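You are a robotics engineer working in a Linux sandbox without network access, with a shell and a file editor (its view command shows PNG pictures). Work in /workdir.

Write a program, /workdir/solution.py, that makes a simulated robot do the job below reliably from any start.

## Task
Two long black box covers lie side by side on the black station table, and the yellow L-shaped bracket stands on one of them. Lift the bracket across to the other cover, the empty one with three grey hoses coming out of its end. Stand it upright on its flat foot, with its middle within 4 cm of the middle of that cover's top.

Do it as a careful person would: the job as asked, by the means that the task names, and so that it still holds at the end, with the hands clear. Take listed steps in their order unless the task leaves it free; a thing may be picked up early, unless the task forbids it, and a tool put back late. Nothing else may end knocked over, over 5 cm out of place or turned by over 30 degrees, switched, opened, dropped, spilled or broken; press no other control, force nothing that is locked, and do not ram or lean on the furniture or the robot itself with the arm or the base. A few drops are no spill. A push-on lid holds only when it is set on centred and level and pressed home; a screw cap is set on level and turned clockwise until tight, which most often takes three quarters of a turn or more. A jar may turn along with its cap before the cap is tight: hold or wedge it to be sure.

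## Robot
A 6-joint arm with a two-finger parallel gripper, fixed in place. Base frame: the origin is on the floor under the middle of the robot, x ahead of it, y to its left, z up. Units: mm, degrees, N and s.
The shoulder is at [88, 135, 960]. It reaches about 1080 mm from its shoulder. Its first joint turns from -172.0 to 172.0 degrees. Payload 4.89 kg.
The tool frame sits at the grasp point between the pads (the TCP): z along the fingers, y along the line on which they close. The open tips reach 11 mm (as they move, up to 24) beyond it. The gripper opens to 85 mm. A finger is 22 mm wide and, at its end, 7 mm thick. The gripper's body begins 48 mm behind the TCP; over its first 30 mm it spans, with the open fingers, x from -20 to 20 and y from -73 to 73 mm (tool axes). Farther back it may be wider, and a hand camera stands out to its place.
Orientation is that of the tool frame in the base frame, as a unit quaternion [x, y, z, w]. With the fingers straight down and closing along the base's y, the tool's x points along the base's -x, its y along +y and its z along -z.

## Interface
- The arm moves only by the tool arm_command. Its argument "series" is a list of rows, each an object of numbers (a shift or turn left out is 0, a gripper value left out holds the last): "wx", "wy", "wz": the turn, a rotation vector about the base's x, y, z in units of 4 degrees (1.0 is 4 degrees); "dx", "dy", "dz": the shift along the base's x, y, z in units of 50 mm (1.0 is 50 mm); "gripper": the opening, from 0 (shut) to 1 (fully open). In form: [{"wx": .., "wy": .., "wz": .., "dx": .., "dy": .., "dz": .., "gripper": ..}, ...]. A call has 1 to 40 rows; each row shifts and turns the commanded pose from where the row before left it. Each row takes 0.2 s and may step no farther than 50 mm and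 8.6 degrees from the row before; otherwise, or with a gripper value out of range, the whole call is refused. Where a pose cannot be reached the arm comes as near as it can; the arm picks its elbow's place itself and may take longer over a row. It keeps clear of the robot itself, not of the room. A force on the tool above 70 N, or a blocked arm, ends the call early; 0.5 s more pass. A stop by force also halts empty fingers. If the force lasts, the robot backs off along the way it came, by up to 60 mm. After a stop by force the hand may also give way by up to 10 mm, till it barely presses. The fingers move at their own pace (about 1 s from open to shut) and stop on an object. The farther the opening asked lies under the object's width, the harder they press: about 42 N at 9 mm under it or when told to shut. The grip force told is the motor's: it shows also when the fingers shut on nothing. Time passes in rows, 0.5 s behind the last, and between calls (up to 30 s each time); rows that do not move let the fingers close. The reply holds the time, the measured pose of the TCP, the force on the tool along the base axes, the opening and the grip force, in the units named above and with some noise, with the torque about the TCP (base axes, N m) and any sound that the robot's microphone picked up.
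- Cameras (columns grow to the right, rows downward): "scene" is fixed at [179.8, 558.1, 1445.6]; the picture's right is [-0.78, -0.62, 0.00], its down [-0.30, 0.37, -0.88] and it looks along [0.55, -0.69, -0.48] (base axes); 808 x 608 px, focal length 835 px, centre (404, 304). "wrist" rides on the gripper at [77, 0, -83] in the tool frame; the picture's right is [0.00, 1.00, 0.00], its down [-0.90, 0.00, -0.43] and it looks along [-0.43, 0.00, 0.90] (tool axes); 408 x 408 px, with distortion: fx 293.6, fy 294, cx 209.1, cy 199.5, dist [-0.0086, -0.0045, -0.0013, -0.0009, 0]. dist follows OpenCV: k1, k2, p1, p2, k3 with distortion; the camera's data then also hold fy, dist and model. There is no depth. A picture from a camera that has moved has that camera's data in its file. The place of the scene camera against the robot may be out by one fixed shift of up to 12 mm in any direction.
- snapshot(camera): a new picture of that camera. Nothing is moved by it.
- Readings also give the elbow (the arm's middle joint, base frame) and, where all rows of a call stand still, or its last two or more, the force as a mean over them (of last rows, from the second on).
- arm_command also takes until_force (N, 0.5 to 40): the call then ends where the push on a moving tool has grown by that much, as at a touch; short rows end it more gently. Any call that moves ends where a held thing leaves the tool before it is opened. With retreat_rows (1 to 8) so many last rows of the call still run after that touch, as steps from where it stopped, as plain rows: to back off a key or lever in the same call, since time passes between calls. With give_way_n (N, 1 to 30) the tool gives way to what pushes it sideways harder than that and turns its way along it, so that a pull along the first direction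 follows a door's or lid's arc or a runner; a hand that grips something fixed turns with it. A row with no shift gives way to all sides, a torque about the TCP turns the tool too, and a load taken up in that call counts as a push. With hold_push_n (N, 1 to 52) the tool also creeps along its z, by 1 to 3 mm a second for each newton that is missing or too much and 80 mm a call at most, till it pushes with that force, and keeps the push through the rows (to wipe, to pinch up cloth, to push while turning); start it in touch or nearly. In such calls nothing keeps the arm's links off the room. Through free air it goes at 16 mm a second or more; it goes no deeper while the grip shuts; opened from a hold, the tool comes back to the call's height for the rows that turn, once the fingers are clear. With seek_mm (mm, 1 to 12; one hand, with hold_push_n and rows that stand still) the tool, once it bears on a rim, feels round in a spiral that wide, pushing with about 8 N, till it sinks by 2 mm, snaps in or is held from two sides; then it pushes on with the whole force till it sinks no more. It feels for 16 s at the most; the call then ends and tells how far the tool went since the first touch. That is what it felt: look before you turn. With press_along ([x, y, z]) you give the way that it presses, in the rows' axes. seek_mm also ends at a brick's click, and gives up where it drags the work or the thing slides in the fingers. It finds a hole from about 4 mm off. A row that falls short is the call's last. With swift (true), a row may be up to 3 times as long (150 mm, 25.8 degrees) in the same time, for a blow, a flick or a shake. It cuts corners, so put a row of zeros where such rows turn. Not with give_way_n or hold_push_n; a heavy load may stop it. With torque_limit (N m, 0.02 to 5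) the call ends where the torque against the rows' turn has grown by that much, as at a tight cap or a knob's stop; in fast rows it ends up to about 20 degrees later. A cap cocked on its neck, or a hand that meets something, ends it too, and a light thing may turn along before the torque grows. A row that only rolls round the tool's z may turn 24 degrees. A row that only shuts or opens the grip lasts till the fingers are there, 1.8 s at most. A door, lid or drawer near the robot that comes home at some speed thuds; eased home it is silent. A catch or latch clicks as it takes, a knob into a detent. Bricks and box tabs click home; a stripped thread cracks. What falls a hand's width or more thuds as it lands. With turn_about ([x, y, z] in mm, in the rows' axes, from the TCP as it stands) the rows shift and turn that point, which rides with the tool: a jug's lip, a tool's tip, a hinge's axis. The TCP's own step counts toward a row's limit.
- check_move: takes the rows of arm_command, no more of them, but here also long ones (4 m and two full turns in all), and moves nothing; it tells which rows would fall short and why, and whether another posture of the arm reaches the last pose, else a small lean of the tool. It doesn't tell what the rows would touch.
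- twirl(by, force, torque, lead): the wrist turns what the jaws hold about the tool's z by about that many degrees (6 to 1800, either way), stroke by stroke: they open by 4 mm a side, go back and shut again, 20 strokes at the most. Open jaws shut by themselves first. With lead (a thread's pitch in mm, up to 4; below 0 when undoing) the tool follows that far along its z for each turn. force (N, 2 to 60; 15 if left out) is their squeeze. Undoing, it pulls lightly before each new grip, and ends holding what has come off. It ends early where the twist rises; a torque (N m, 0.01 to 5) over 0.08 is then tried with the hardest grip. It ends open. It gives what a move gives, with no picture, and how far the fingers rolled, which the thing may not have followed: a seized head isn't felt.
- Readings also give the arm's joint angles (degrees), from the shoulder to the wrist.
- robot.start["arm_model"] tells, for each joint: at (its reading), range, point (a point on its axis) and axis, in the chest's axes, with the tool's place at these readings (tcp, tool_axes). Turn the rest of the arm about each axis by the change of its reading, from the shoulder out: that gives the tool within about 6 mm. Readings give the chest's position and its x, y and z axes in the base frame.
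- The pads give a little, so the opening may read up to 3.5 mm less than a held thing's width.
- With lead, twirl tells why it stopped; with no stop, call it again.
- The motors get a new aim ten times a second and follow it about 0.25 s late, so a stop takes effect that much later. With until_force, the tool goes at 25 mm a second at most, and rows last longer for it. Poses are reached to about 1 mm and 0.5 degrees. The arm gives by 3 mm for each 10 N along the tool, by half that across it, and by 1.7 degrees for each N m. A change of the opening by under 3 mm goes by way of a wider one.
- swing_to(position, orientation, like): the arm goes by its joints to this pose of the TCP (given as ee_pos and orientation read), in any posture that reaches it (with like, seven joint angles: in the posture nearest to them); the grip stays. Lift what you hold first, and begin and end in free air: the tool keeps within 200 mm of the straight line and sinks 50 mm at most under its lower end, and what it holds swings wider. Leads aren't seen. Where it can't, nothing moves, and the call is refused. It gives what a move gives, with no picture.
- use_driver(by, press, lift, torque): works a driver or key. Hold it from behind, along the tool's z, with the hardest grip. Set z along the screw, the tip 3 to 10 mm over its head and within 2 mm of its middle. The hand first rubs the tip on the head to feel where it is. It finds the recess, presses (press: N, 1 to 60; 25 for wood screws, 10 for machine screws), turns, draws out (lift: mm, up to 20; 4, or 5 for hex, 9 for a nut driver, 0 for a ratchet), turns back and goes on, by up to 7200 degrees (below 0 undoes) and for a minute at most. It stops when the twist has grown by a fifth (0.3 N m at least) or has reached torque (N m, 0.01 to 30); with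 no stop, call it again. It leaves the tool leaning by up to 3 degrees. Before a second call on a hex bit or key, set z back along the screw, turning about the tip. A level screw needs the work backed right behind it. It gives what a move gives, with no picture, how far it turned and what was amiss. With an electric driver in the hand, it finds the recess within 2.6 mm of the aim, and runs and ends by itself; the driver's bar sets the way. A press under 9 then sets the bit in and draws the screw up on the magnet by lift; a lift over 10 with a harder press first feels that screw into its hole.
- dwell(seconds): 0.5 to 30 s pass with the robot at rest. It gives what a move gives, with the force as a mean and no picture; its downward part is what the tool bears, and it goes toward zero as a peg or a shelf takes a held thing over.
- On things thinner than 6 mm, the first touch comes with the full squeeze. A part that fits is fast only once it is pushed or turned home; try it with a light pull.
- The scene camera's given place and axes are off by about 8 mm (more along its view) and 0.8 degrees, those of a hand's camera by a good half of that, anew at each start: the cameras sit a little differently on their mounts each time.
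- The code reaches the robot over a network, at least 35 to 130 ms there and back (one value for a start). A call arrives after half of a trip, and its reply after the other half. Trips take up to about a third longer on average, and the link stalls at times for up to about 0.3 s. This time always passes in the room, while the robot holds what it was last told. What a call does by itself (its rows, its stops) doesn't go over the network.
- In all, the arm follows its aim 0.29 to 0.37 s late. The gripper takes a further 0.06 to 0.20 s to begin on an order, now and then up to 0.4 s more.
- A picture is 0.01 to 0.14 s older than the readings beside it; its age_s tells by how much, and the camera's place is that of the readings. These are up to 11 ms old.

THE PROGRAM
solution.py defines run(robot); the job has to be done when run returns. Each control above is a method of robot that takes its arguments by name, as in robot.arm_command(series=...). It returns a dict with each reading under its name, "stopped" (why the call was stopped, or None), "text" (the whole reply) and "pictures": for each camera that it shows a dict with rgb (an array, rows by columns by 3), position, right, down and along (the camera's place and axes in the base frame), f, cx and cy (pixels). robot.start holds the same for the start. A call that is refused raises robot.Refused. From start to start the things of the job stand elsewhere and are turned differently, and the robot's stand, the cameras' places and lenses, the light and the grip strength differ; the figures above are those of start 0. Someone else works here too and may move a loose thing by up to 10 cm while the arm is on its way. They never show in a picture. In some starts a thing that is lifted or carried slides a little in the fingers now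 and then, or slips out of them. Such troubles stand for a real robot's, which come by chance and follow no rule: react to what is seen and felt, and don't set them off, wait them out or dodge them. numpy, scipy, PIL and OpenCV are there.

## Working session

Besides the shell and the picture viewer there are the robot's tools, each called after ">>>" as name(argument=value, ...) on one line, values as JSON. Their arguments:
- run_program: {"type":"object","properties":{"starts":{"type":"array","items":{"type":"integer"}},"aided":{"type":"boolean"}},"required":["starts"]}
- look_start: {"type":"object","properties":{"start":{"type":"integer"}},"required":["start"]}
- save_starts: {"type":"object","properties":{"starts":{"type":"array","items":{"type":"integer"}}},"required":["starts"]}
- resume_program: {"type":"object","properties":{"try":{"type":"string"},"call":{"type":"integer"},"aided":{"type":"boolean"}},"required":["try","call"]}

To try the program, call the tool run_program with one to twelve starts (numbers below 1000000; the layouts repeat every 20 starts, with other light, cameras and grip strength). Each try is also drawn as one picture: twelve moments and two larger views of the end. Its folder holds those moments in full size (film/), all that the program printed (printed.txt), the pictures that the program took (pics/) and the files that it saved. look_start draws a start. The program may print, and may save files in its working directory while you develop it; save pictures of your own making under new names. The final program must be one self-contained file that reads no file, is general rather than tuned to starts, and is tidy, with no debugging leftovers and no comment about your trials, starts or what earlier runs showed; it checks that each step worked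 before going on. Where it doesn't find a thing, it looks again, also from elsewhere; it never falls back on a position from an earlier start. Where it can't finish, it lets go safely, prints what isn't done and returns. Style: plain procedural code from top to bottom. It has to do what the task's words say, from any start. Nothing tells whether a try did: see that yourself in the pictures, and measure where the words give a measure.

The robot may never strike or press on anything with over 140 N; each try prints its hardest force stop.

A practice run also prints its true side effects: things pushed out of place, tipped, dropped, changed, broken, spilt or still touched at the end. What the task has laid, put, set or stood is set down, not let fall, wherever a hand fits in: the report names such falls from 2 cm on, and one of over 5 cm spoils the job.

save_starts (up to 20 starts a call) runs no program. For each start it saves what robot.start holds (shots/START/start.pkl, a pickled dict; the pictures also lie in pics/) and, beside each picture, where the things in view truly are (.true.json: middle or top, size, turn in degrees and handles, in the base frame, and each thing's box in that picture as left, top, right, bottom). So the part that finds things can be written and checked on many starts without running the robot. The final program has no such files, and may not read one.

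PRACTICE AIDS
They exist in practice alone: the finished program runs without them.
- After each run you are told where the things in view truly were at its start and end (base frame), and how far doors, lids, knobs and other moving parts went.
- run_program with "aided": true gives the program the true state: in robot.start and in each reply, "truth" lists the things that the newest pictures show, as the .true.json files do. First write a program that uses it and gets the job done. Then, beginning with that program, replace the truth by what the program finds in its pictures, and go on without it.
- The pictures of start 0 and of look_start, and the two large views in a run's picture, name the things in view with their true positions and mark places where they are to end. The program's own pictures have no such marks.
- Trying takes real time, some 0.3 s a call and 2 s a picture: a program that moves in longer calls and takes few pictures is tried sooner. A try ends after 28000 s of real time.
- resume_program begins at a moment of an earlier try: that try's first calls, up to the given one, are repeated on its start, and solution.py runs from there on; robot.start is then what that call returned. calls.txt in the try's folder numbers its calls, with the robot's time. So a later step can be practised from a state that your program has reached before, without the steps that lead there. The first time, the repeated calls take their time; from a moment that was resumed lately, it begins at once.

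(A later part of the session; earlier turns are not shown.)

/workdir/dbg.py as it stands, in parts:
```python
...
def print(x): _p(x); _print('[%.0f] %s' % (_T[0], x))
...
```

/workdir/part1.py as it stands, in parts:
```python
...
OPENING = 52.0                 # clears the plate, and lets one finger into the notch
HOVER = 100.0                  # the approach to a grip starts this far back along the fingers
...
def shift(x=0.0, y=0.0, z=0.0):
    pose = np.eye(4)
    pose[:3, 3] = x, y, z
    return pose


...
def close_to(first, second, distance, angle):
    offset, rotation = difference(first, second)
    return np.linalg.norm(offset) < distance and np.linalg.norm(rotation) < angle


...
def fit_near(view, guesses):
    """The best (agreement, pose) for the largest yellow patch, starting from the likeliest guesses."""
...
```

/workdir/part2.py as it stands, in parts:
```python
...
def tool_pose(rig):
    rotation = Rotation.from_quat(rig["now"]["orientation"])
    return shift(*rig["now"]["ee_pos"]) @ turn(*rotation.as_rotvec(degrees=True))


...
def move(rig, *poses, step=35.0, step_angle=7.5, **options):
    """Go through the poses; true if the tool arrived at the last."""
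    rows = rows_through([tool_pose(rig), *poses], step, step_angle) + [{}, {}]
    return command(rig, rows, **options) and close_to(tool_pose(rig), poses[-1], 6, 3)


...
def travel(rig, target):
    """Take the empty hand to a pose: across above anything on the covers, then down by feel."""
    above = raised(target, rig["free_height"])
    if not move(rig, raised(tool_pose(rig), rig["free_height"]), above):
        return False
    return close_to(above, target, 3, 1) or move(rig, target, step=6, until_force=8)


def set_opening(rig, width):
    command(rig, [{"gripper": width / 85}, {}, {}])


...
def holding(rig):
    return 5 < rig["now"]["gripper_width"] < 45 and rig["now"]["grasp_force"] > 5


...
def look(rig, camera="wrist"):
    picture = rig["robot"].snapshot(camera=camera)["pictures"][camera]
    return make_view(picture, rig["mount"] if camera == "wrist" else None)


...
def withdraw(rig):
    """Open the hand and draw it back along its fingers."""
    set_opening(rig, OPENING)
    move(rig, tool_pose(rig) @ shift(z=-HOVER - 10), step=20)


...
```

View /workdir/z.png

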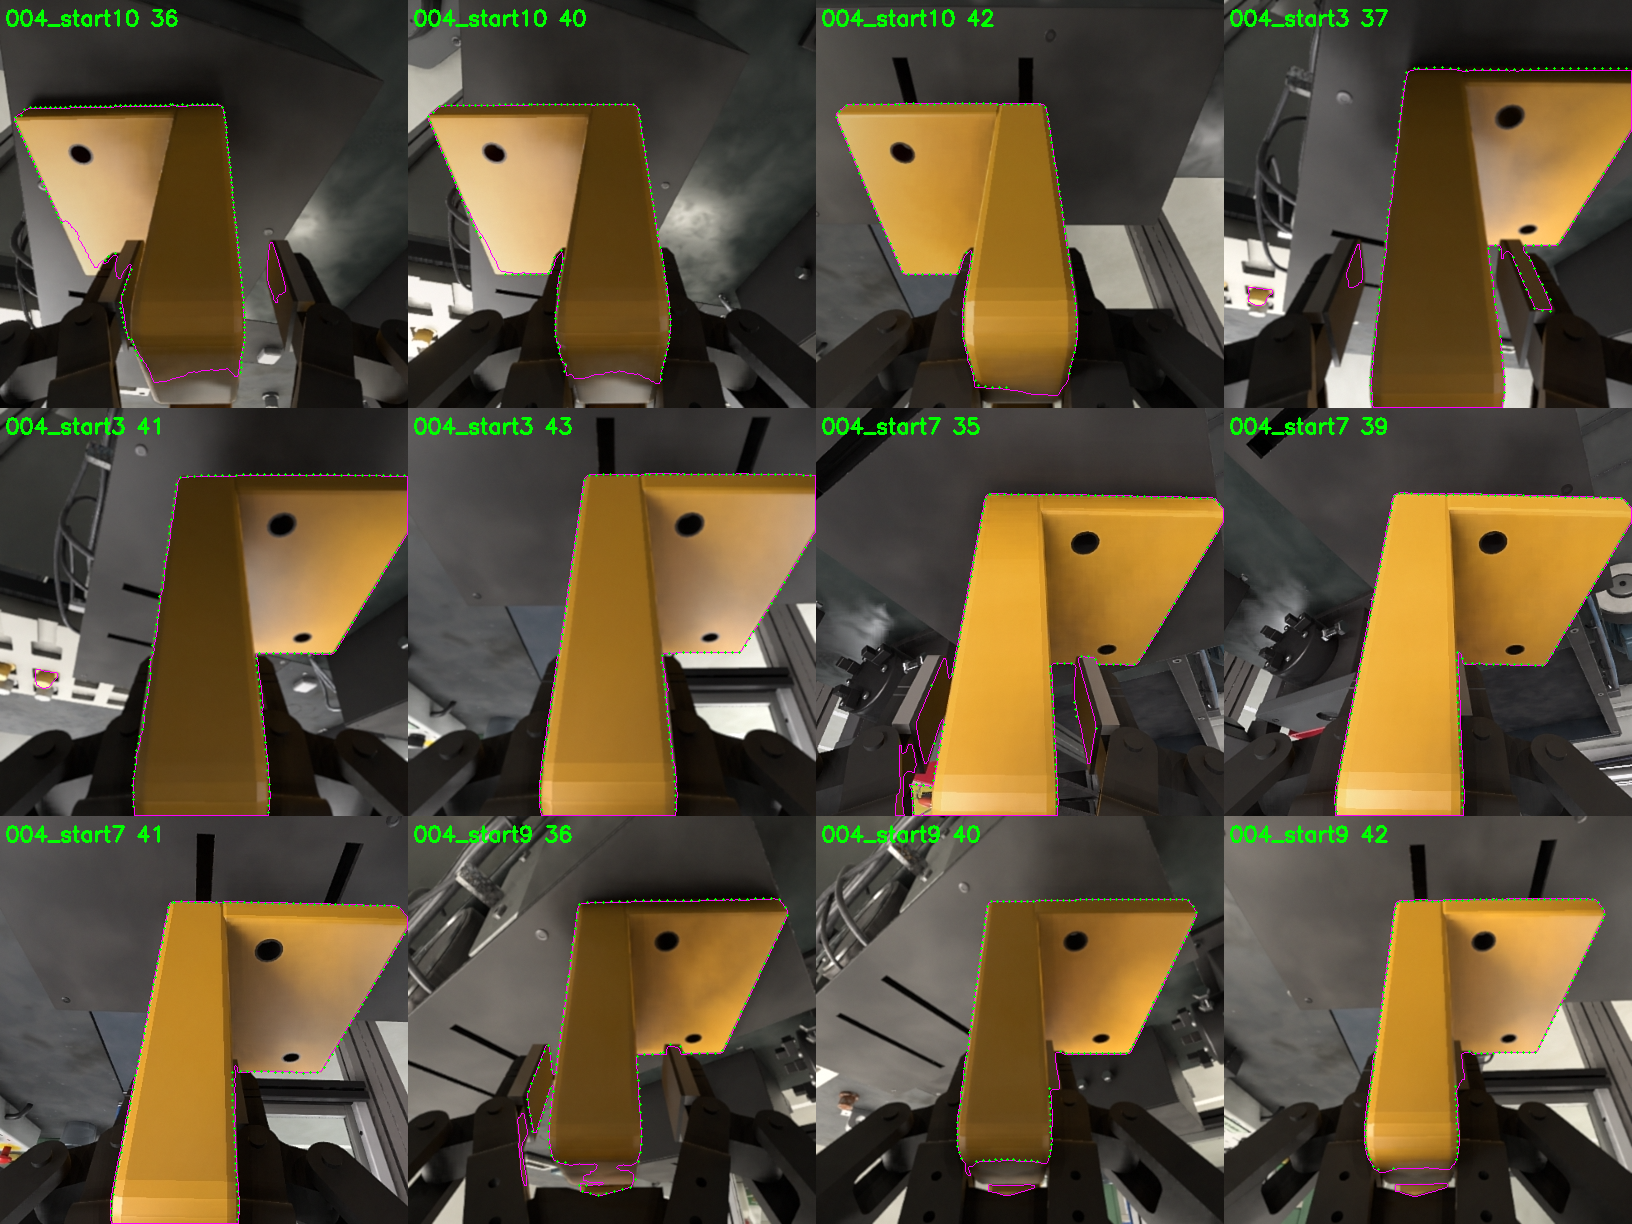

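```bash
cd /workdir && ls && wc -l part1.py part2.py dbg.py && cat part1.py
```

```text
common.py
dbg.py
dbg.txt
fallshort.py
m_scene0.png
m_scene1.png
m_scene2.png
m_wrist.png
masks.py
part1.py
part2.py
pics
replay.py
runs
shape.py
shots
show.py
solution.py
start0
t1.py
vis0.py
z.png
z2.png
  308 part1.py
  441 part2.py
   39 dbg.py
  788 total
"""Lift the yellow bracket from its cover and stand it on the middle of the empty cover.

Poses are 4 x 4 matrices; lengths are in mm and angles in degrees.
Bracket frame: origin under the middle of the foot, x along the upright plate, y toward it, z up.
Cover frame: origin on the top between its two slots, x along the slots, z up.
"""
import itertools

import cv2
import numpy as np
from scipy.ndimage import gaussian_filter1d, map_coordinates
from scipy.optimize import least_squares
from scipy.spatial.transform import Rotation

# The bracket as convex pieces: (outline in x and z, extent in y), each with its mirror image in x.
HALF_SHAPE = [
    ([(-20, 0), (50, 0), (50, 10.5), (-20, 10.5)], (-41, 41)),
    ([(-20, 0), (40, 0), (40, 57.6), (-20, 57.6)], (21.5, 41)),
    ([(0, 0), (40, 0), (40, 93), (0, 53)], (21.5, 41)),
    ([(11.6, 0), (50, 0), (50, 89.6), (48.1, 94.1), (43.6, 96), (15, 96), (11.6, 92.6)], (21.5, 41)),
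]
PIECES = [np.array([(side * x, y, z) for x, z in profile for y in extent], float)
          for profile, extent in HALF_SHAPE for side in (1, -1)]
CORNERS = np.vstack(PIECES)
PIECE_ENDS = np.cumsum([len(piece) for piece in PIECES])[:-1]
MIDDLE = np.array([0.0, 0.0, 48.0])
SLOT_LENGTH = 108.0
SLOT_SPACING = 66.0
COVER_EXTENT = (76.0, 240.0)   # no cover reaches farther than this from the middle of its slots
OPENING = 52.0                 # clears the plate, and lets one finger into the notch
HOVER = 100.0                  # the approach to a grip starts this far back along the fingers
CLEARANCE = 45.0               # between the carried bracket and the covers
TOLERANCE = 25.0               # measured distance from the cover's middle that counts as placed
ATTEMPTS = 14


# ---------------------------------------------------------------- poses

def shift(x=0.0, y=0.0, z=0.0):
    pose = np.eye(4)
    pose[:3, 3] = x, y, z
    return pose


def turn(x=0.0, y=0.0, z=0.0):
    pose = np.eye(4)
    pose[:3, :3] = cv2.Rodrigues(np.radians([x, y, z]))[0]
    return pose


def apply(pose, points):
    return np.asarray(points, float) @ pose[:3, :3].T + pose[:3, 3]


def relative(frame, pose):
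    return np.linalg.solve(frame, pose)


def difference(start, end):
    """Shift and rotation vector from one pose to another, in the base axes."""
    rotation = Rotation.from_matrix(end[:3, :3] @ start[:3, :3].T)
    return end[:3, 3] - start[:3, 3], rotation.as_rotvec(degrees=True)


def close_to(first, second, distance, angle):
    offset, rotation = difference(first, second)
    return np.linalg.norm(offset) < distance and np.linalg.norm(rotation) < angle


def nudged(bracket, step):
    """The bracket shifted by step[:3] and turned about its middle by step[3:]."""
    middle = apply(bracket, MIDDLE)
    return shift(*(middle + step[:3])) @ turn(*step[3:6]) @ shift(*-middle) @ bracket


def heading_of(vector):
    return np.degrees(np.arctan2(vector[1], vector[0]))


def tilt_of(bracket):
    return np.degrees(np.arccos(np.clip(bracket[2, 2], -1, 1)))


def lowest(bracket):
    return apply(bracket, CORNERS)[:, 2].min()


# How the bracket can lie: on its foot, on either end, on its back, or on both free edges.
RESTS = [turn(), turn(y=90), turn(y=-90), turn(x=-90), turn(x=126)]
REST_RANKS = [1, 2, 2, 3, 4]


# ---------------------------------------------------------------- pictures

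def make_view(picture, mount=None):
    """A picture with its camera's pose, put right by the error of its mount, and its yellow patches."""
    camera = np.eye(4)
    camera[:3] = np.column_stack([picture[key] for key in ("right", "down", "along", "position")])
    rgb = cv2.GaussianBlur(picture["rgb"].astype(np.float32), (0, 0), 0.6)
    grey = rgb.mean(axis=2)
    usable = (grey > 20) & (rgb.max(axis=2) < 245) & (np.ptp(rgb, axis=2) < 0.35 * grey)
    cast = np.median(rgb[usable] / grey[usable, None], axis=0) if usable.any() else 1.0
    red, green, blue = np.moveaxis(rgb / cast, 2, 0)
    yellow = (red - blue > 0.1 * red + 24) & (green - blue > 0.38 * (red - blue)) & (green < 1.15 * red)
    glaring = (rgb[..., 0] > 240) & (rgb[..., 1] > 225) & (rgb[..., 1] - rgb[..., 2] > 25) & (green - blue > 25)
    mask = cv2.morphologyEx((yellow | glaring).astype(np.uint8), cv2.MORPH_OPEN, np.ones((3, 3), np.uint8))
    patches = cv2.findContours(mask, cv2.RETR_EXTERNAL, cv2.CHAIN_APPROX_NONE)[0]
    patches = sorted((p for p in patches if cv2.contourArea(p) > 250), key=cv2.contourArea, reverse=True)
    return dict(picture, camera=camera if mount is None else camera @ mount, grey=grey,
                yellowness=0.6 * red + 0.4 * green - blue, patches=patches)


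def to_pixels(view, points):
    local = apply(np.linalg.inv(view["camera"]), points)
    depth = np.maximum(local[..., 2], 5.0)
    x, y = local[..., 0] / depth, local[..., 1] / depth
    if view.get("dist") is not None:
        k1, k2, p1, p2, k3 = view["dist"]
        a, b = np.clip(x, -1, 1), np.clip(y, -1, 1)
        r2 = a * a + b * b
        gain = 1 + r2 * (k1 + r2 * (k2 + r2 * k3))
        x = x * gain + 2 * p1 * a * b + p2 * (r2 + 2 * a * a)
        y = y * gain + 2 * p2 * a * b + p1 * (r2 + 2 * b * b)
    return np.stack([view["cx"] + view["f"] * x, view["cy"] + view.get("fy", view["f"]) * y], axis=-1)


def with_patch(view, patch):
    """The view with one yellow patch as a mask, and that patch's edge to a fraction of a pixel."""
    height, width = view["grey"].shape
    mask = cv2.drawContours(np.zeros((height, width), np.uint8), [patch], 0, 1, -1)
    points = gaussian_filter1d(patch[:, 0].astype(float), 1.5, axis=0, mode="wrap")
    along = np.roll(points, -1, axis=0) - np.roll(points, 1, axis=0)
    outward = along[:, ::-1] * [-1, 1] / (np.linalg.norm(along, axis=1, keepdims=True) + 1e-9)
    steps = np.arange(-4, 3.1, 0.25)
    probes = points[:, None] + steps[:, None] * outward[:, None]
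    values = map_coordinates(view["yellowness"], [probes[..., 1], probes[..., 0]], order=1, mode="nearest")
    weights = np.maximum(-np.gradient(values, axis=1), 0) ** 3 + 1e-9
    edge = points + outward * (weights @ steps / weights.sum(axis=1))[:, None]
    contrast = values[:, :12].max(axis=1) - values[:, -6:].min(axis=1)
    sharp = contrast > 0.3 * np.percentile(contrast, 70)
    edge = edge[sharp & np.all((points > 3) & (points < [width - 4, height - 4]), axis=1)]
    return dict(view, mask=mask, edge=edge[::max(1, len(edge) // 120)])


# ---------------------------------------------------------------- seeing the bracket

def piece_outlines(view, bracket):
    pieces = np.split(to_pixels(view, apply(bracket, CORNERS)), PIECE_ENDS)
    return [p[cv2.convexHull(p.astype(np.float32), returnPoints=False)[:, 0]] for p in pieces]


def silhouette(view, bracket):
    mask = np.zeros(view["grey"].shape, np.uint8)
    for outline in piece_outlines(view, bracket):
        cv2.fillConvexPoly(mask, np.round(outline * 8).astype(np.int32), 1, shift=3)
    return mask


def overlap(view, bracket):
    drawn = silhouette(view, bracket)
    return np.count_nonzero(drawn & view["mask"]) / np.count_nonzero(drawn | view["mask"])


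def edge_errors(view, bracket):
    """Signed distance, in pixels, of each point of the yellow edge from the model's silhouette."""
    errors = np.full(len(view["edge"]), np.inf)
    for outline in piece_outlines(view, bracket):
        normals = np.diff(outline, axis=0, append=outline[:1])[:, ::-1] * [1, -1]
        normals /= np.linalg.norm(normals, axis=1, keepdims=True) + 1e-12
        errors = np.minimum(errors, (view["edge"] @ normals.T - (normals * outline).sum(axis=1)).max(axis=1))
    return errors


def agreement(view, bracket):
    """From 0 to 1: how well a pose explains both the area and the edge of the yellow patch."""
    tolerance = max(1.0, np.sqrt(np.count_nonzero(view["mask"])) / 90)
    matched = np.count_nonzero(np.abs(edge_errors(view, bracket)) < tolerance)
    return (overlap(view, bracket) + matched / max(len(view["edge"]), 1)) / 2


def robust_fit(errors, count):
    """Parameters that minimise the errors: first broadly, then ignoring the outliers."""
    step = np.zeros(count)
    for scale in (3.0, 0.6):
        step = least_squares(lambda s: errors(s - 10), step + 10, loss="cauchy", f_scale=scale,
                             max_nfev=25, ftol=1e-3).x - 10
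    return step


def refine(view, bracket, levelness):
    """Fit the bracket to the yellow edge; levelness is how firmly it keeps its tilt."""
    step = robust_fit(lambda s: np.r_[edge_errors(view, nudged(bracket, s)), s[:3] / 100,
                                      np.tile(s[3:5], 10) * levelness], 6)
    return nudged(bracket, step)


def place_on_patch(view, attitude):
    """The bracket in that attitude, placed so that its silhouette has the patch's middle and size."""
    seen = cv2.moments(view["mask"], True)
    target = np.array([seen["m10"], seen["m01"]]) / seen["m00"]
    pixel, depth = target, view["f"] * np.sqrt(9000 / seen["m00"])
    for _ in range(3):
        ray = np.append((pixel - [view["cx"], view["cy"]]) / view["f"], 1)
        bracket = shift(*apply(view["camera"], ray * depth)) @ attitude @ shift(*-MIDDLE)
        drawn = cv2.moments(silhouette(view, bracket), True)
        if drawn["m00"] == 0:
            break
        scale = np.sqrt(drawn["m00"] / seen["m00"])
        pixel = target + (pixel - np.array([drawn["m10"], drawn["m01"]]) / drawn["m00"]) / scale
        depth *= scale
    return bracket


def in_full_view(view, bracket):
    """Whether the bracket would lie inside the picture and near enough to be made out."""
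    pixels = to_pixels(view, apply(bracket, CORNERS))
    inside = np.all((pixels > -10) & (pixels < np.array(view["grey"].shape[::-1]) + 10))
    return inside and np.linalg.norm(bracket[:3, 3] - view["camera"][:3, 3]) < 2.5 * view["f"]


def detect_bracket(view):
    """The best match in a picture as (agreement, pose, view of its patch), however the bracket lies."""
    best = (0.0, None, view)
    for patch in view["patches"][:2]:
        seen = with_patch(view, patch)
        for rests, tries, levelness in ((RESTS[:1], 4, 2.0), (RESTS, 10, 0.02)):
            guesses = [place_on_patch(seen, turn(z=yaw) @ rest) for rest in rests for yaw in range(0, 360, 12)]
            for guess in sorted(guesses, key=lambda pose: -overlap(seen, pose))[:tries]:
                bracket = refine(seen, guess, levelness)
                if in_full_view(seen, bracket):
                    best = max(best, (agreement(seen, bracket), bracket, seen), key=lambda match: match[0])
            if best[0] > 0.88:
                return best
    return best


def fit_mount(views, bracket):
    """Solve for the standing bracket and the error of the hand camera's mount together."""
    def corrected(step):
        mount = shift(*step[6:9]) @ turn(*step[9:])
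        return nudged(bracket, step), mount, [dict(view, camera=view["camera"] @ mount) for view in views]

    def errors(step):
        pose, _, moved = corrected(step)
        return np.concatenate([edge_errors(view, pose) for view in moved]
                              + [np.tile(pose[:2, 2], 10) * 200, step[6:9] / 15, step[9:]])

    pose, mount, moved = corrected(robust_fit(errors, 12))
    return min(agreement(view, pose) for view in moved), pose, mount


def fit_near(view, guesses):
    """The best (agreement, pose) for the largest yellow patch, starting from the likeliest guesses."""
    best = (0.0, guesses[0])
    if not view["patches"]:
        return best
    seen = with_patch(view, view["patches"][0])
    for guess in guesses[:1] + sorted(guesses[1:], key=lambda pose: -overlap(seen, pose))[:5]:
        bracket = refine(seen, guess, 0.01)
        best = max(best, (agreement(seen, bracket), bracket), key=lambda match: match[0])
        if best[0] > 0.85:
            break
    return best


# ---------------------------------------------------------------- seeing the covers

def slot_darkness(view, frame, reach, cell):
    """Top view of the frame's plane that tells how much darker each thin line is than its surroundings."""
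    x, y = np.meshgrid(*[np.arange(-reach, reach + cell / 2, cell)] * 2)
    pixels = to_pixels(view, apply(frame, np.stack([x, y, 0 * x], axis=-1))).astype(np.float32)
    top = cv2.remap(view["grey"], pixels[..., 0], pixels[..., 1], cv2.INTER_LINEAR)
    size = 2 * int(9 / cell) + 1
    around = cv2.morphologyEx(top, cv2.MORPH_CLOSE, cv2.getStructuringElement(cv2.MORPH_ELLIPSE, (size, size)))
    return (around - top) / (around + 6)


def detect_covers(view, centre, reach=650.0, cell=2.0):
    """Frames of the covers whose pair of slots shows at the height of that point, the clearest first."""
    darkness = slot_darkness(view, shift(*centre), reach, cell)
    size = len(darkness)
    middle = ((size - 1) / 2, (size - 1) / 2)
    quarter, half_gap = round(SLOT_LENGTH / 4 / cell), round(SLOT_SPACING / 2 / cell)
    beyond = round((SLOT_LENGTH / 2 + 8) / cell)

    def mean_over(image, length, width):
        return cv2.blur(image, (2 * int(length / cell / 2) + 1, 2 * int(width / cell / 2) + 1))

    found = []
    for angle in np.arange(-90, 90, 2.0):
        turned = cv2.warpAffine(darkness, cv2.getRotationMatrix2D(middle, angle, 1), (size, size))
        bars = cv2.dilate(mean_over(turned, SLOT_LENGTH / 2, 0), np.ones((3, 1), np.uint8))
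        ends = mean_over(turned, 12, 4)
        signs = list(itertools.product((1, -1), repeat=2))
        halves = np.array([np.roll(bars, (i * half_gap, j * quarter), (0, 1)) for i, j in signs])
        overrun = sum(np.roll(ends, (i * half_gap, j * beyond), (0, 1)) for i, j in signs) / 4
        plain = mean_over(turned, SLOT_LENGTH, 40)
        clutter = plain + np.roll(plain, 2 * half_gap, 0) + np.roll(plain, -2 * half_gap, 0)
        score = cv2.GaussianBlur((halves.min(axis=0) + halves.mean(axis=0)) / 2 - overrun - clutter, (0, 0), 0.8)
        for _ in range(2):
            _, value, _, spot = cv2.minMaxLoc(score)
            found.append((value, shift(*centre) @ turn(z=angle) @ shift(*(np.array(spot) - middle) * cell)))
            cv2.circle(score, spot, int(100 / cell), 0, -1)
    covers = []
    for value, cover in sorted(found, key=lambda item: -item[0]):
        if value > 0.25 and all(np.linalg.norm(cover[:3, 3] - other[:3, 3]) > 100 for other in covers):
            covers.append(cover if cover[:2, 0] @ cover[:2, 3] > 0 else cover @ turn(z=180))
    return covers
```

```bash
cd /workdir && cat part2.py dbg.py show.py
```

```text
# ---------------------------------------------------------------- moving

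def tool_attitude(heading, lean):
    """Fingers down, leaning their tips toward the heading; the camera is on the opposite side."""
    return turn(z=heading) @ turn(y=180 - lean)


def tool_pose(rig):
    rotation = Rotation.from_quat(rig["now"]["orientation"])
    return shift(*rig["now"]["ee_pos"]) @ turn(*rotation.as_rotvec(degrees=True))


def tool_angles(tool):
    """Heading, pitch and roll; the heading is kept near the arm's own so that the wrist never winds up."""
    angles = Rotation.from_matrix((tool @ turn(y=180))[:3, :3]).as_euler("ZYX", degrees=True)
    outward = heading_of(tool[:3, 3])
    angles[0] = outward + (angles[0] - outward + 180) % 360 - 180
    return angles


def path_through(poses, step, step_angle):
    path = [poses[0]]
    for start, end in zip(poses, poses[1:]):
        first, last = (np.r_[pose[:3, 3], tool_angles(pose)] for pose in (start, end))
        change = last - first
        count = int(max(np.linalg.norm(change[:3]) / step,
                        np.hypot(abs(change[3]) + abs(change[5]), change[4]) / step_angle)) + 1
        for x, y, z, heading, pitch, roll in np.linspace(first, last, count + 1)[1:]:
            path.append(shift(x, y, z) @ turn(z=heading) @ turn(y=pitch) @ turn(x=roll) @ turn(y=180))
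    return path


def rows_through(poses, step, step_angle):
    path = path_through(poses, step, step_angle)
    return [dict(zip(("dx", "dy", "dz", "wx", "wy", "wz"), np.r_[offset / 50, rotation / 4].tolist()))
            for offset, rotation in map(difference, path, path[1:])]


def command(rig, rows, **options):
    """Run the rows; false if they were stopped early."""
    for first in range(0, len(rows), 40):
        rig["now"] = rig["robot"].arm_command(series=rows[first:first + 40], **options)
        if rig["now"]["stopped"]:
            return False
    return True


def move(rig, *poses, step=35.0, step_angle=7.5, **options):
    """Go through the poses; true if the tool arrived at the last."""
    rows = rows_through([tool_pose(rig), *poses], step, step_angle) + [{}, {}]
    return command(rig, rows, **options) and close_to(tool_pose(rig), poses[-1], 6, 3)


def reachable(rig, *poses):
    rows = rows_through([tool_pose(rig), *poses], 400, 45)
    return "fall short" not in rig["robot"].check_move(series=rows)["text"]


def raised(pose, height):
    return shift(z=max(0.0, height - pose[2, 3])) @ pose


def travel(rig, target):
    """Take the empty hand to a pose: across above anything on the covers, then down by feel."""
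    above = raised(target, rig["free_height"])
    if not move(rig, raised(tool_pose(rig), rig["free_height"]), above):
        return False
    return close_to(above, target, 3, 1) or move(rig, target, step=6, until_force=8)


def set_opening(rig, width):
    command(rig, [{"gripper": width / 85}, {}, {}])


def load(rig):
    """The weight that hangs on the tool, in N."""
    rig["now"] = rig["robot"].dwell(seconds=0.6)
    return -rig["now"]["mean force"][2]


def holding(rig):
    return 5 < rig["now"]["gripper_width"] < 45 and rig["now"]["grasp_force"] > 5


# ---------------------------------------------------------------- looking

def look(rig, camera="wrist"):
    picture = rig["robot"].snapshot(camera=camera)["pictures"][camera]
    return make_view(picture, rig["mount"] if camera == "wrist" else None)


def look_at(rig, point, swing, lean, distance):
    """A wrist picture of the point, clear of the fingers; swing is the heading away from straight out."""
    in_tool = apply(rig["camera_in_tool"], np.array([0, -0.14, 1]) * distance)
    for share in (0.0, 0.35, 0.7, 1.0):
        attitude = tool_attitude(heading_of(point) + swing * (1 - share), lean + (30 - lean) * share)
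        target = raised(shift(*point) @ attitude @ shift(*-in_tool), rig["free_height"])
        if reachable(rig, target):
            travel(rig, target)
            break
    return look(rig)


def search_views(rig):
    """Pictures of the whole work area: from where the arm is, then with the arm in other places."""
    yield look(rig, "scene")
    yield look(rig)
    height = rig["now"]["chest position"][2] + 220
    for heading in (0, 40, -40):
        travel(rig, turn(z=heading) @ shift(560, 0, height) @ tool_attitude(0, 5))
        yield look(rig)
        yield look(rig, "scene")


def search_bracket(rig):
    """A first, rough pose of the bracket."""
    for view in search_views(rig):
        score, bracket, _ = detect_bracket(view)
        if score > 0.7:
            return bracket
    return None


def survey_bracket(rig):
    """Look at the bracket from three sides, which gives its pose and the error of the hand camera's mount."""
    bracket, views = None, []
    for swing, lean in [(-60, 10), (60, -25), (0, 0)] * 3:
        if bracket is None:
            bracket = search_bracket(rig)
        if bracket is None:
            return None
        score, bracket, view = detect_bracket(look_at(rig, apply(bracket, MIDDLE), swing, lean, 310))
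        if score < 0.7:
            bracket = None
            continue
        views = views[-2:] + [dict(view, score=score)]
        if len(views) == 3:
            score, fitted, mount = fit_mount(views, bracket)
            if score > min(view["score"] for view in views) - 0.1 and close_to(np.eye(4), mount, 30, 3):
                rig["mount"] = mount
                return fitted
    return None


def is_over(cover, bracket):
    return np.all(np.abs(relative(cover, bracket)[:2, 3]) < np.add(COVER_EXTENT, 30))


def stands_on(cover, bracket):
    return is_over(cover, bracket) and abs(bracket[2, 3] - cover[2, 3]) < 10 and tilt_of(bracket) < 5


def find_covers(rig, bracket):
    """The cover under the bracket and the empty one beside it, both measured with the hand camera."""
    for view in search_views(rig):
        for rough in detect_covers(view, bracket[:3, 3]):
            if is_over(rough, bracket) or abs(relative(rough, bracket)[1, 3]) > COVER_EXTENT[1] + 30:
                continue
            for lean, distance in ((15, 340), (25, 400)):
                goals = detect_covers(look_at(rig, rough[:3, 3], 0, lean, distance), rough[:3, 3], 200.0, 1.0)
                if goals and not is_over(goals[0], bracket):
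                    opposite = goals[0] @ shift(relative(goals[0], bracket)[0, 3])
                    homes = detect_covers(look_at(rig, opposite[:3, 3], 0, -15, 370), opposite[:3, 3], 250.0)
                    return next((home for home in homes if is_over(home, bracket)), opposite), goals[0]
    return None


def locate_bracket(rig, near):
    """The bracket's pose from the hand camera. Unless it stands on a cover, two pictures have to agree."""
    between = (rig["covers"][0][:3, 3] + rig["covers"][1][:3, 3]) / 2
    sides = [(0, -15, 370), (55, 0, 340), (-55, 0, 340), (0, 15, 340)]
    matches = []
    for count, side in enumerate([None] + sides * 2):
        if count == 1:
            set_opening(rig, 85)
        if count == len(sides) + 1:
            rough = search_bracket(rig)
            near = near if rough is None else apply(rough, MIDDLE)
        view = look_at(rig, between if count == 1 and not matches else near, *side) if side else look(rig)
        score, bracket, seen = detect_bracket(view)
        if score < 0.6:
            continue
        if score > 0.8 and any(stands_on(cover, bracket) for cover in rig["covers"]):
            return bracket
        matches = sorted(matches + [(score, bracket, seen)], key=lambda match: -match[0])[:3]
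        near = apply(matches[0][1], MIDDLE)
        for (_, pose, _), (_, _, other_view) in itertools.permutations(matches, 2):
            fitted = refine(other_view, pose, 0.02)
            if agreement(other_view, fitted) > 0.75 and close_to(fitted, pose, 10, 6):
                return pose
    return None


# ---------------------------------------------------------------- planning

def grip_depth(angle, edge):
    """How far the TCP can pass a point that lies that far from the free edge, before the palm touches."""
    sin, cos = abs(np.sin(np.radians(angle))), np.cos(np.radians(angle))
    return 46 - min((edge + 12 * sin) / max(cos, 0.01), (50 + 12 * cos) / max(sin, 0.01), 50 * sin + edge * cos)


def all_grips():
    """(cost, tool pose in the bracket's frame): on the plate under its notch, on the foot, across a prong."""
    grips = []
    for angle in (0, 15, -15, 25, -25, 35, -35, 45, -45, 60, -60, 75, -75, 90, -90):
        grips.append((0, shift(0, 31, 52) @ tool_attitude(0, angle) @ shift(z=grip_depth(angle, 44))))
    for angle in range(-90, 91, 15):
        on_foot = shift(0, -6, 5) @ turn(x=90) @ tool_attitude(0, angle)
        grips.append((20, on_foot @ shift(z=min(grip_depth(angle, 35), -1))))
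    for angle, y, z in ((0, 31, 86), (-30, 26, 88), (30, 36, 88), (63, 43, 84), (95, 42, 75), (126, 39, 77)):
        grips += [(50, shift(x, y, z) @ tool_attitude(-90, angle)) for x in (31, -31)]
    return [(cost, grip @ turn(z=flip)) for cost, grip in grips for flip in (0, 180)]


def hand_points(camera):
    """Points through the fingers, their links, the palm, the wrist and the camera, in the tool's frame."""
    half = OPENING / 2
    boxes = [((-11, -half - 8, -15), (11, half + 8, 22)), ((-18, -half - 26, -48), (18, half + 26, -18)),
             ((-20, -68, -90), (20, 68, -48)), ((-40, -40, -200), (40, 40, -80)),
             (camera - (22, 24, 32), camera + (28, 24, 10))]
    return np.vstack([list(itertools.product(*np.linspace(low, high, 6).T)) for low, high in boxes])


def pose_cost(rig, tool, floor):
    """How awkward it is to bring the hand to that pose along its fingers; infinite if it would hit something."""
    lean = 180 - tilt_of(tool)
    outward = tool[:2, 2] @ tool[:2, 3] / np.linalg.norm(tool[:2, 3])
    forearm = tool[2, 3] - 242 * tool[2, 2] - 100 * np.sin(np.arctan2(outward, -tool[2, 2]))
    if lean > 66 or forearm < rig["covers"][0][2, 3] + 75:
        return np.inf
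    twist = abs(tool_angles(tool)[0] - heading_of(tool[:3, 3]))
    ways = (tool, tool @ shift(z=-HOVER / 2), tool @ shift(z=-HOVER))
    points = np.vstack([apply(pose, rig["hand"]) for pose in ways])
    if twist > 165 or points[:, 2].min() < floor + 1.5:
        return np.inf
    for cover in rig["covers"]:
        local = apply(np.linalg.inv(cover), points)
        low = np.abs(local[local[:, 2] < 3, :2])
        if np.all(low < COVER_EXTENT, axis=1).any():
            return np.inf
    beyond_gap = max(0.0, low[:, 1].max(initial=0) - 120)
    return lean + twist / 30 + 5 * beyond_gap


def staging_places(cover):
    """(cost, pose) for each way to lay the bracket on the middle of a cover; the nearer to upright, the cheaper."""
    places = []
    for (rank, rest), yaw in itertools.product(zip(REST_RANKS, RESTS), (0, 90, 180, 270)):
        centred = turn(z=yaw) @ rest @ shift(*-MIDDLE)
        places.append((300 * rank, cover @ shift(z=-lowest(centred)) @ centred))
    return places


def carry_poses(rig, grip, origin, place):
    """Tool poses over both places, so high that the bracket clears the covers all the way between them."""
    level = rig["covers"][0][2, 3] + CLEARANCE
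    ends = [shift(z=level - lowest(bracket)) @ bracket @ grip for bracket in (origin, place)]
    dip = level - min(lowest(tool @ np.linalg.inv(grip)) for tool in path_through(ends, 100, 15))
    return [shift(z=dip) @ tool for tool in ends]


def choose(rig, bracket, grips, places):
    """The cheapest (grip, place) that the arm can carry out."""
    options = []
    for index, (grip_cost, grip) in enumerate(grips):
        cost = grip_cost + pose_cost(rig, bracket @ grip, lowest(bracket))
        cost += 400 * sum(close_to(bracket @ grip, blocked, 25, 20) for blocked in rig["blocked"])
        if cost < np.inf:
            options += [(cost + place_cost + pose_cost(rig, place @ grip, lowest(place)), index, place)
                        for place_cost, place in places]
    out_of_reach = set()
    for cost, index, place in sorted(options, key=lambda option: option[0]):
        if cost == np.inf or index in out_of_reach:
            continue
        grip = grips[index][1]
        lifted, over = carry_poses(rig, grip, bracket, place)
        taking = [bracket @ grip @ shift(z=-HOVER), bracket @ grip, lifted]
        with_reserve = shift(*0.005 * over[:2, 3]) @ over
        if reachable(rig, *taking, with_reserve, place @ grip, place @ grip @ shift(z=-HOVER)):
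            return grip, place
        if not reachable(rig, *taking):
            out_of_reach.add(index)
    return None


def plan_transfer(rig, bracket):
    """To the goal if one grip serves both ends; else to the first cover, to be gripped anew there."""
    home, goal = rig["covers"]
    return choose(rig, bracket, all_grips(), [(0, goal), (0, goal @ turn(z=180))] + staging_places(home))


# ---------------------------------------------------------------- handling

def withdraw(rig):
    """Open the hand and draw it back along its fingers."""
    set_opening(rig, OPENING)
    move(rig, tool_pose(rig) @ shift(z=-HOVER - 10), step=20)


def pick(rig, bracket, grip):
    """Close on the bracket, after checking on the way that it is still where it was seen."""
    set_opening(rig, OPENING)
    if not travel(rig, bracket @ grip @ shift(z=-HOVER)):
        rig["blocked"].append(bracket @ grip)
        return False
    score, seen = fit_near(look(rig), [bracket])
    if score < 0.55 or not close_to(seen, bracket, 10, 6):
        print("The bracket is not where it was seen; looking again.")
        if score < 0.55:
            rig["blocked"].append(bracket @ grip)
        return False
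    move(rig, seen @ grip @ shift(z=-0.7 * HOVER), seen @ grip, step=5, until_force=6)
    _, closer = fit_near(look(rig), [seen])
    if close_to(tool_pose(rig), seen @ grip, 6, 3) and close_to(closer @ grip, seen @ grip, 8, 8):
        set_opening(rig, 0)
        if holding(rig):
            return True
    print("The fingers did not get round the bracket; looking again.")
    rig["blocked"].append(bracket @ grip)
    withdraw(rig)
    return False


def measure_grip(rig, grip):
    """The tool's pose in the held bracket's frame as the hand camera sees it; it may have slid or swung."""
    tool = tool_pose(rig)
    guesses = [shift(z=-sink) @ tool @ shift(z=10) @ turn(y=sign * swing) @ shift(z=-10) @ np.linalg.inv(grip)
               for sink in (0, 10) for swing in range(0, 121, 12) for sign in (1, -1) if swing or sign > 0]
    score, bracket = fit_near(look(rig), guesses)
    seen = relative(bracket, tool)
    between_pads = seen[:3, 1] @ grip[:3, 1] > 0.99 and abs(relative(grip, seen)[1, 3]) < 6
    return seen if score > 0.6 and between_pads else grip


def lower_until_borne(rig, depth):
    """Lower the held bracket, by about that much at most, until what is under it takes its weight."""
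    bottom = shift(z=-depth) @ tool_pose(rig)
    for _ in range(4):
        move(rig, bottom, step=3, until_force=8)
        for _ in range(3):
            if load(rig) < 1.2:
                return True
            move(rig, shift(z=-1.5) @ tool_pose(rig))
        if tool_pose(rig)[2, 3] < bottom[2, 3]:
            break
    return load(rig) < 1.2


def set_down(rig, grip, place):
    """Level the held bracket over the place, as far as the arm reaches, and stand it there."""
    levelling = difference(tool_pose(rig), place @ grip)[1]
    for share in (0.0, 0.5, 1.0):
        bracket = nudged(place, np.r_[0, 0, 0, -share * levelling])
        above = shift(z=lowest(place) + 12 - lowest(bracket)) @ bracket @ grip
        if reachable(rig, above):
            move(rig, above, step=10, step_angle=3)
            break
    return lower_until_borne(rig, tool_pose(rig)[2, 3] - above[2, 3] + 25)


def let_go(rig):
    """Put whatever is still held down where it is, and take the hand away."""
    if holding(rig) and load(rig) > 2:
        lower_until_borne(rig, 250)
    withdraw(rig)


def transfer(rig, grip, place):
    """Lift the gripped bracket, carry it over and set it down; false if that was not done."""
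    taken = tool_pose(rig)
    origin = taken @ np.linalg.inv(grip)
    lifted, over = carry_poses(rig, grip, origin, place)
    guard = {} if stands_on(rig["covers"][0], origin) else {"until_force": 25}
    if not move(rig, lifted, step=12, **guard):
        if holding(rig):
            rig["blocked"].append(taken)
        return False
    if load(rig) < 2:
        return False
    actual = measure_grip(rig, grip)
    if not close_to(actual, grip, 10, 12):
        print("The bracket moved in the fingers; setting it down to grip it anew.")
        held = tool_pose(rig) @ np.linalg.inv(actual)
        home, goal = rig["covers"]
        plan = choose(rig, held, [(0, actual)], staging_places(goal if stands_on(goal, origin) else home))
        if plan is None:
            return False
        place = plan[1]
        lifted, over = carry_poses(rig, actual, held, place)
        move(rig, lifted, step=12)
    arrived = move(rig, over, step=25, step_angle=6) or (holding(rig) and move(rig, over, step=15, until_force=20))
    return arrived and holding(rig) and set_down(rig, measure_grip(rig, actual), place)


# ---------------------------------------------------------------- the job

def do_job(rig):
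    """Gives None when the bracket stands on the goal, else what is not done."""
    bracket = survey_bracket(rig)
    if bracket is None:
        return "the yellow bracket was not found"
    rig["free_height"] = bracket[2, 3] + 148
    rig["covers"] = find_covers(rig, bracket)
    if rig["covers"] is None:
        return "the empty cover was not found"
    goal = rig["covers"][1]
    for _ in range(ATTEMPTS):
        plan = plan_transfer(rig, bracket)
        if plan is None:
            return "no safe grip reaches the bracket as it lies"
        grip, place = plan
        if pick(rig, bracket, grip):
            if not transfer(rig, grip, place):
                print("The carry was held up." if holding(rig) and load(rig) > 2 else "The bracket left the fingers.")
            bracket = tool_pose(rig) @ np.linalg.inv(grip)
            let_go(rig)
        bracket = locate_bracket(rig, apply(bracket, MIDDLE))
        if bracket is None:
            return "the bracket is lost from view"
        distance = np.linalg.norm(relative(goal, bracket)[:2, 3])
        if stands_on(goal, bracket) and distance < TOLERANCE:
            print(f"Done: the bracket stands {distance:.0f} mm from the middle of the other cover.")
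            return None
    return f"the bracket does not stand on the other cover after {ATTEMPTS} attempts"


def run(robot):
    rig = {"robot": robot, "now": robot.start, "mount": None, "blocked": [],
           "free_height": robot.start["ee_pos"][2]}
    rig["camera_in_tool"] = relative(tool_pose(rig), make_view(robot.start["pictures"]["wrist"])["camera"])
    rig["hand"] = hand_points(rig["camera_in_tool"][:3, 3])
    try:
        problem = do_job(rig)
    except robot.Refused as refusal:
        problem = f"the robot refused a call ({refusal})"
        if holding(rig):
            let_go(rig)
    if problem:
        print(f"Not done: {problem}.")


# DEBUG
import pickle as _pk, time as _tm
np.set_printoptions(suppress=True, precision=1, linewidth=200)
def _f(x):
    if isinstance(x, np.ndarray) and x.shape == (4, 4):
        return 'P%s%s' % (x[:3, 3], Rotation.from_matrix(x[:3, :3]).as_euler('ZYX', degrees=True))
    if isinstance(x, dict): return '.'
    if isinstance(x, (tuple, list)): return '(' + ', '.join(map(_f, x)) + ')'
    if isinstance(x, float): return '%.2f' % x
    return str(x)
_T = [0]
_LF = open('dbg.txt','w')
def _p(x): _LF.write(x+'\n'); _LF.flush()
_print = print
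def print(x): _p(x); _print('[%.0f] %s' % (_T[0], x))
def _wrap(n):
    f = globals()[n]
    def g(*a, **k):
        r = f(*a, **k); _p('  [%.1f] %s -> %s' % (_T[0], n, _f(r))); return r
    globals()[n] = g
for _n in 'detect_bracket fit_mount fit_held fit_near detect_covers plan_transfer measure_grip load pick set_down'.split():
    if _n in globals(): _wrap(_n)
_run = run
def run(robot):
    import warnings; warnings.simplefilter('ignore')
    log = [('start', {}, robot.start)]
    class P:
        start = robot.start; Refused = robot.Refused
        def __getattr__(s, n):
            def g(**k):
                r = getattr(robot, n)(**k); log.append((n, k, r)); _T[0] = r.get('time', _T[0])
                extra = {a: b for a, b in r.items() if a not in robot.start and not a.startswith(('mean', 'joints', 'taken', 'every', 'stopped', 'would'))}
                if r['stopped'] or extra: _p('  [%.1f] #%d %s %s %s w=%s F=%s %s' % (_T[0], len(log) - 1, n, str(r['stopped'])[:90], r.get('ee_pos'), r.get('gripper_width'), r.get('wrist_force'), str(extra)[:120]))
                return r
            return g
    try: _run(P())
    finally: _pk.dump(log, open('log.pkl', 'wb'))
import pickle,cv2,numpy as np,sys
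L=pickle.load(open(f'runs/{sys.argv[1]}/log.pkl','rb')); a,b=int(sys.argv[2]),int(sys.argv[3]); ims=[]
for i,(n,k,r) in enumerate(L):
    if a<=i<=b:
        if 'ee_pos' in r and len(sys.argv)<5: print(i,n,len(k.get('series',[])),r['time'],r['ee_pos'],r.get('mean force',r['wrist_force']),r['gripper_width'],r['grasp_force'],r['stopped'])
        for c,p in r['pictures'].items():
            im=cv2.resize(p['rgb'][:,:,::-1].copy(),(300,300),interpolation=cv2.INTER_AREA); cv2.putText(im,str(i),(5,25),0,.8,(0,255,0),2); ims.append(im)
while len(ims)%5: ims.append(ims[0]*0)
cv2.imwrite('z.png',np.vstack([np.hstack(ims[j:j+5]) for j in range(0,len(ims),5)]))
```

```bash
cd /workdir && cp part1.py part1_v2.py && cp part2.py part2_v2.py && python - <<'E'
s=open('part2.py').read()
a=s.index('def pick(rig'); b=s.index('def measure_grip')
s=s[:a]+'''def approach(rig, bracket, grip):
    """Bring the open fingers round the bracket in stages, checking after each that it is still there."""
    for back in (HOVER, 0.66 * HOVER, 0):
        target = bracket @ grip @ shift(z=-back)
        arrived = travel(rig, target) if back == HOVER else move(rig, target, step=5, until_force=6)
        score, seen = fit_near(look(rig), [bracket])
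        in_place = close_to(seen @ grip, bracket @ grip, 9, 7)
        if score > 0.55 and not in_place:
            print("The bracket is not where it was seen; looking again.")
            return False
        if not (arrived and in_place and (score > 0.55 or back == 0)):
            print("The fingers did not get round the bracket; looking again.")
            rig["blocked"].append(bracket @ grip)
            return False
        bracket = seen
    return True


def pick(rig, bracket, grip):
    """Take hold of the bracket; if that fails, the hand goes back to where its approach began."""
    set_opening(rig, OPENING)
    if approach(rig, bracket, grip):
        set_opening(rig, 0)
        if holding(rig):
            return True
        print("The fingers shut without a hold; looking again.")
        rig["blocked"].append(bracket @ grip)
    if close_to(tool_pose(rig), bracket @ grip, HOVER - 10, 15):
        withdraw(rig)
    return False


'''+s[b:]
open('part2.py','w').write(s)
E
cat t1.py common.py; ls runs; cat runs/004*/printed.txt 2>/dev/null | head -40
```

```text
from part1 import *
from common import load
import time,pickle
np.set_printoptions(suppress=True,precision=1)
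for i in range(20):
    s,t=load(i); b=t['yellow bracket']; g=t['right black cover']; G=shift(*g['top'])@turn(z=g['yaw'])
    for cam in ('scene','wrist'):
        t0=time.time(); v=make_view(s['pictures'][cam]); a,B,_=detect_bracket(v); t1=time.time()
        cs=detect_covers(v,np.r_[b['centre'][:2],880])
        print(i,cam,round(a,2),None if B is None else (apply(B,MIDDLE)-b['centre'],round((heading_of(B[:,0])-b['yaw']+180)%360-180),round(tilt_of(B))),'%.1f %.1f'%(t1-t0,time.time()-t1),[(round(x,2),*relative(G,c)[:2,3].round().tolist(),round(heading_of(relative(G,c)[:,0]))) for x,c in cs[:3]])
for i in (0,9):
    L=dict(pickle.load(open(f'runs/002_start{i}/log.pkl','rb')))
    def err(B,r):
        b=r['truth'][0]; return apply(B,MIDDLE)-b['centre'],round((heading_of(B[:,0])-b['yaw']+180)%360-180,1),round(tilt_of(B),1)
    vs=[]
    for n in 'ABC':
        a,B,v=detect_bracket(make_view(L[n+'_snap']['pictures']['wrist'])); vs.append(v); print(n,a,err(B,L[n+'_snap']))
    a,B,M=fit_mount(vs,B); print('mount',a,err(B,L['C_snap']),difference(np.eye(4),M))
    print([(x,c[:3,3],heading_of(c[:,0])) for x,c in detect_covers(make_view(L['goal_snap']['pictures']['wrist'],M),np.r_[1000,0,B[2,3]],200,1.)])
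    for n in ('pre','pre2','away'):
        a,B2,v=detect_bracket(make_view(L[n+'_snap']['pictures']['wrist'],M)); print(n,a,err(B2,L[n+'_snap']))
    for n in ('shut','lift','carry','down'):
        b=L[n+'_snap']['truth'][0]; E=shift(*b['centre'])@turn(z=b['yaw'])@shift(3,0,8)@turn(y=8)@shift(*-MIDDLE)
        a,B2=fit_held(make_view(L[n+'_snap']['pictures']['wrist'],M),E); print(n,a,err(B2,L[n+'_snap']))
import pickle,json,cv2,numpy as np
def load(i):
    s=pickle.load(open(f'shots/{i}/start.pkl','rb'))
    t={x['name']:x for x in json.load(open(f'shots/{i}/pics/000_scene.true.json'))['things']}
    return s,t
002_start0
002_start9
003_start0
003_start1
003_start2
003_start3
003_start4
003_start5
004_start10
004_start11
004_start12
004_start3
004_start6
004_start7
004_start8
004_start9
[28] The bracket is not where it was seen; looking again.
[64] Done: the bracket stands 1 mm from the middle of the other cover.
[58] Done: the bracket stands 2 mm from the middle of the other cover.
[27] The bracket is not where it was seen; looking again.
[63] Done: the bracket stands 1 mm from the middle of the other cover.
[56] Done: the bracket stands 2 mm from the middle of the other cover.
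[31] The fingers did not get round the bracket; looking again.
[70] Done: the bracket stands 1 mm from the middle of the other cover.
[55] Done: the bracket stands 3 mm from the middle of the other cover.
[56] Done: the bracket stands 1 mm from the middle of the other cover.
[60] Done: the bracket stands 0 mm from the middle of the other cover.
```

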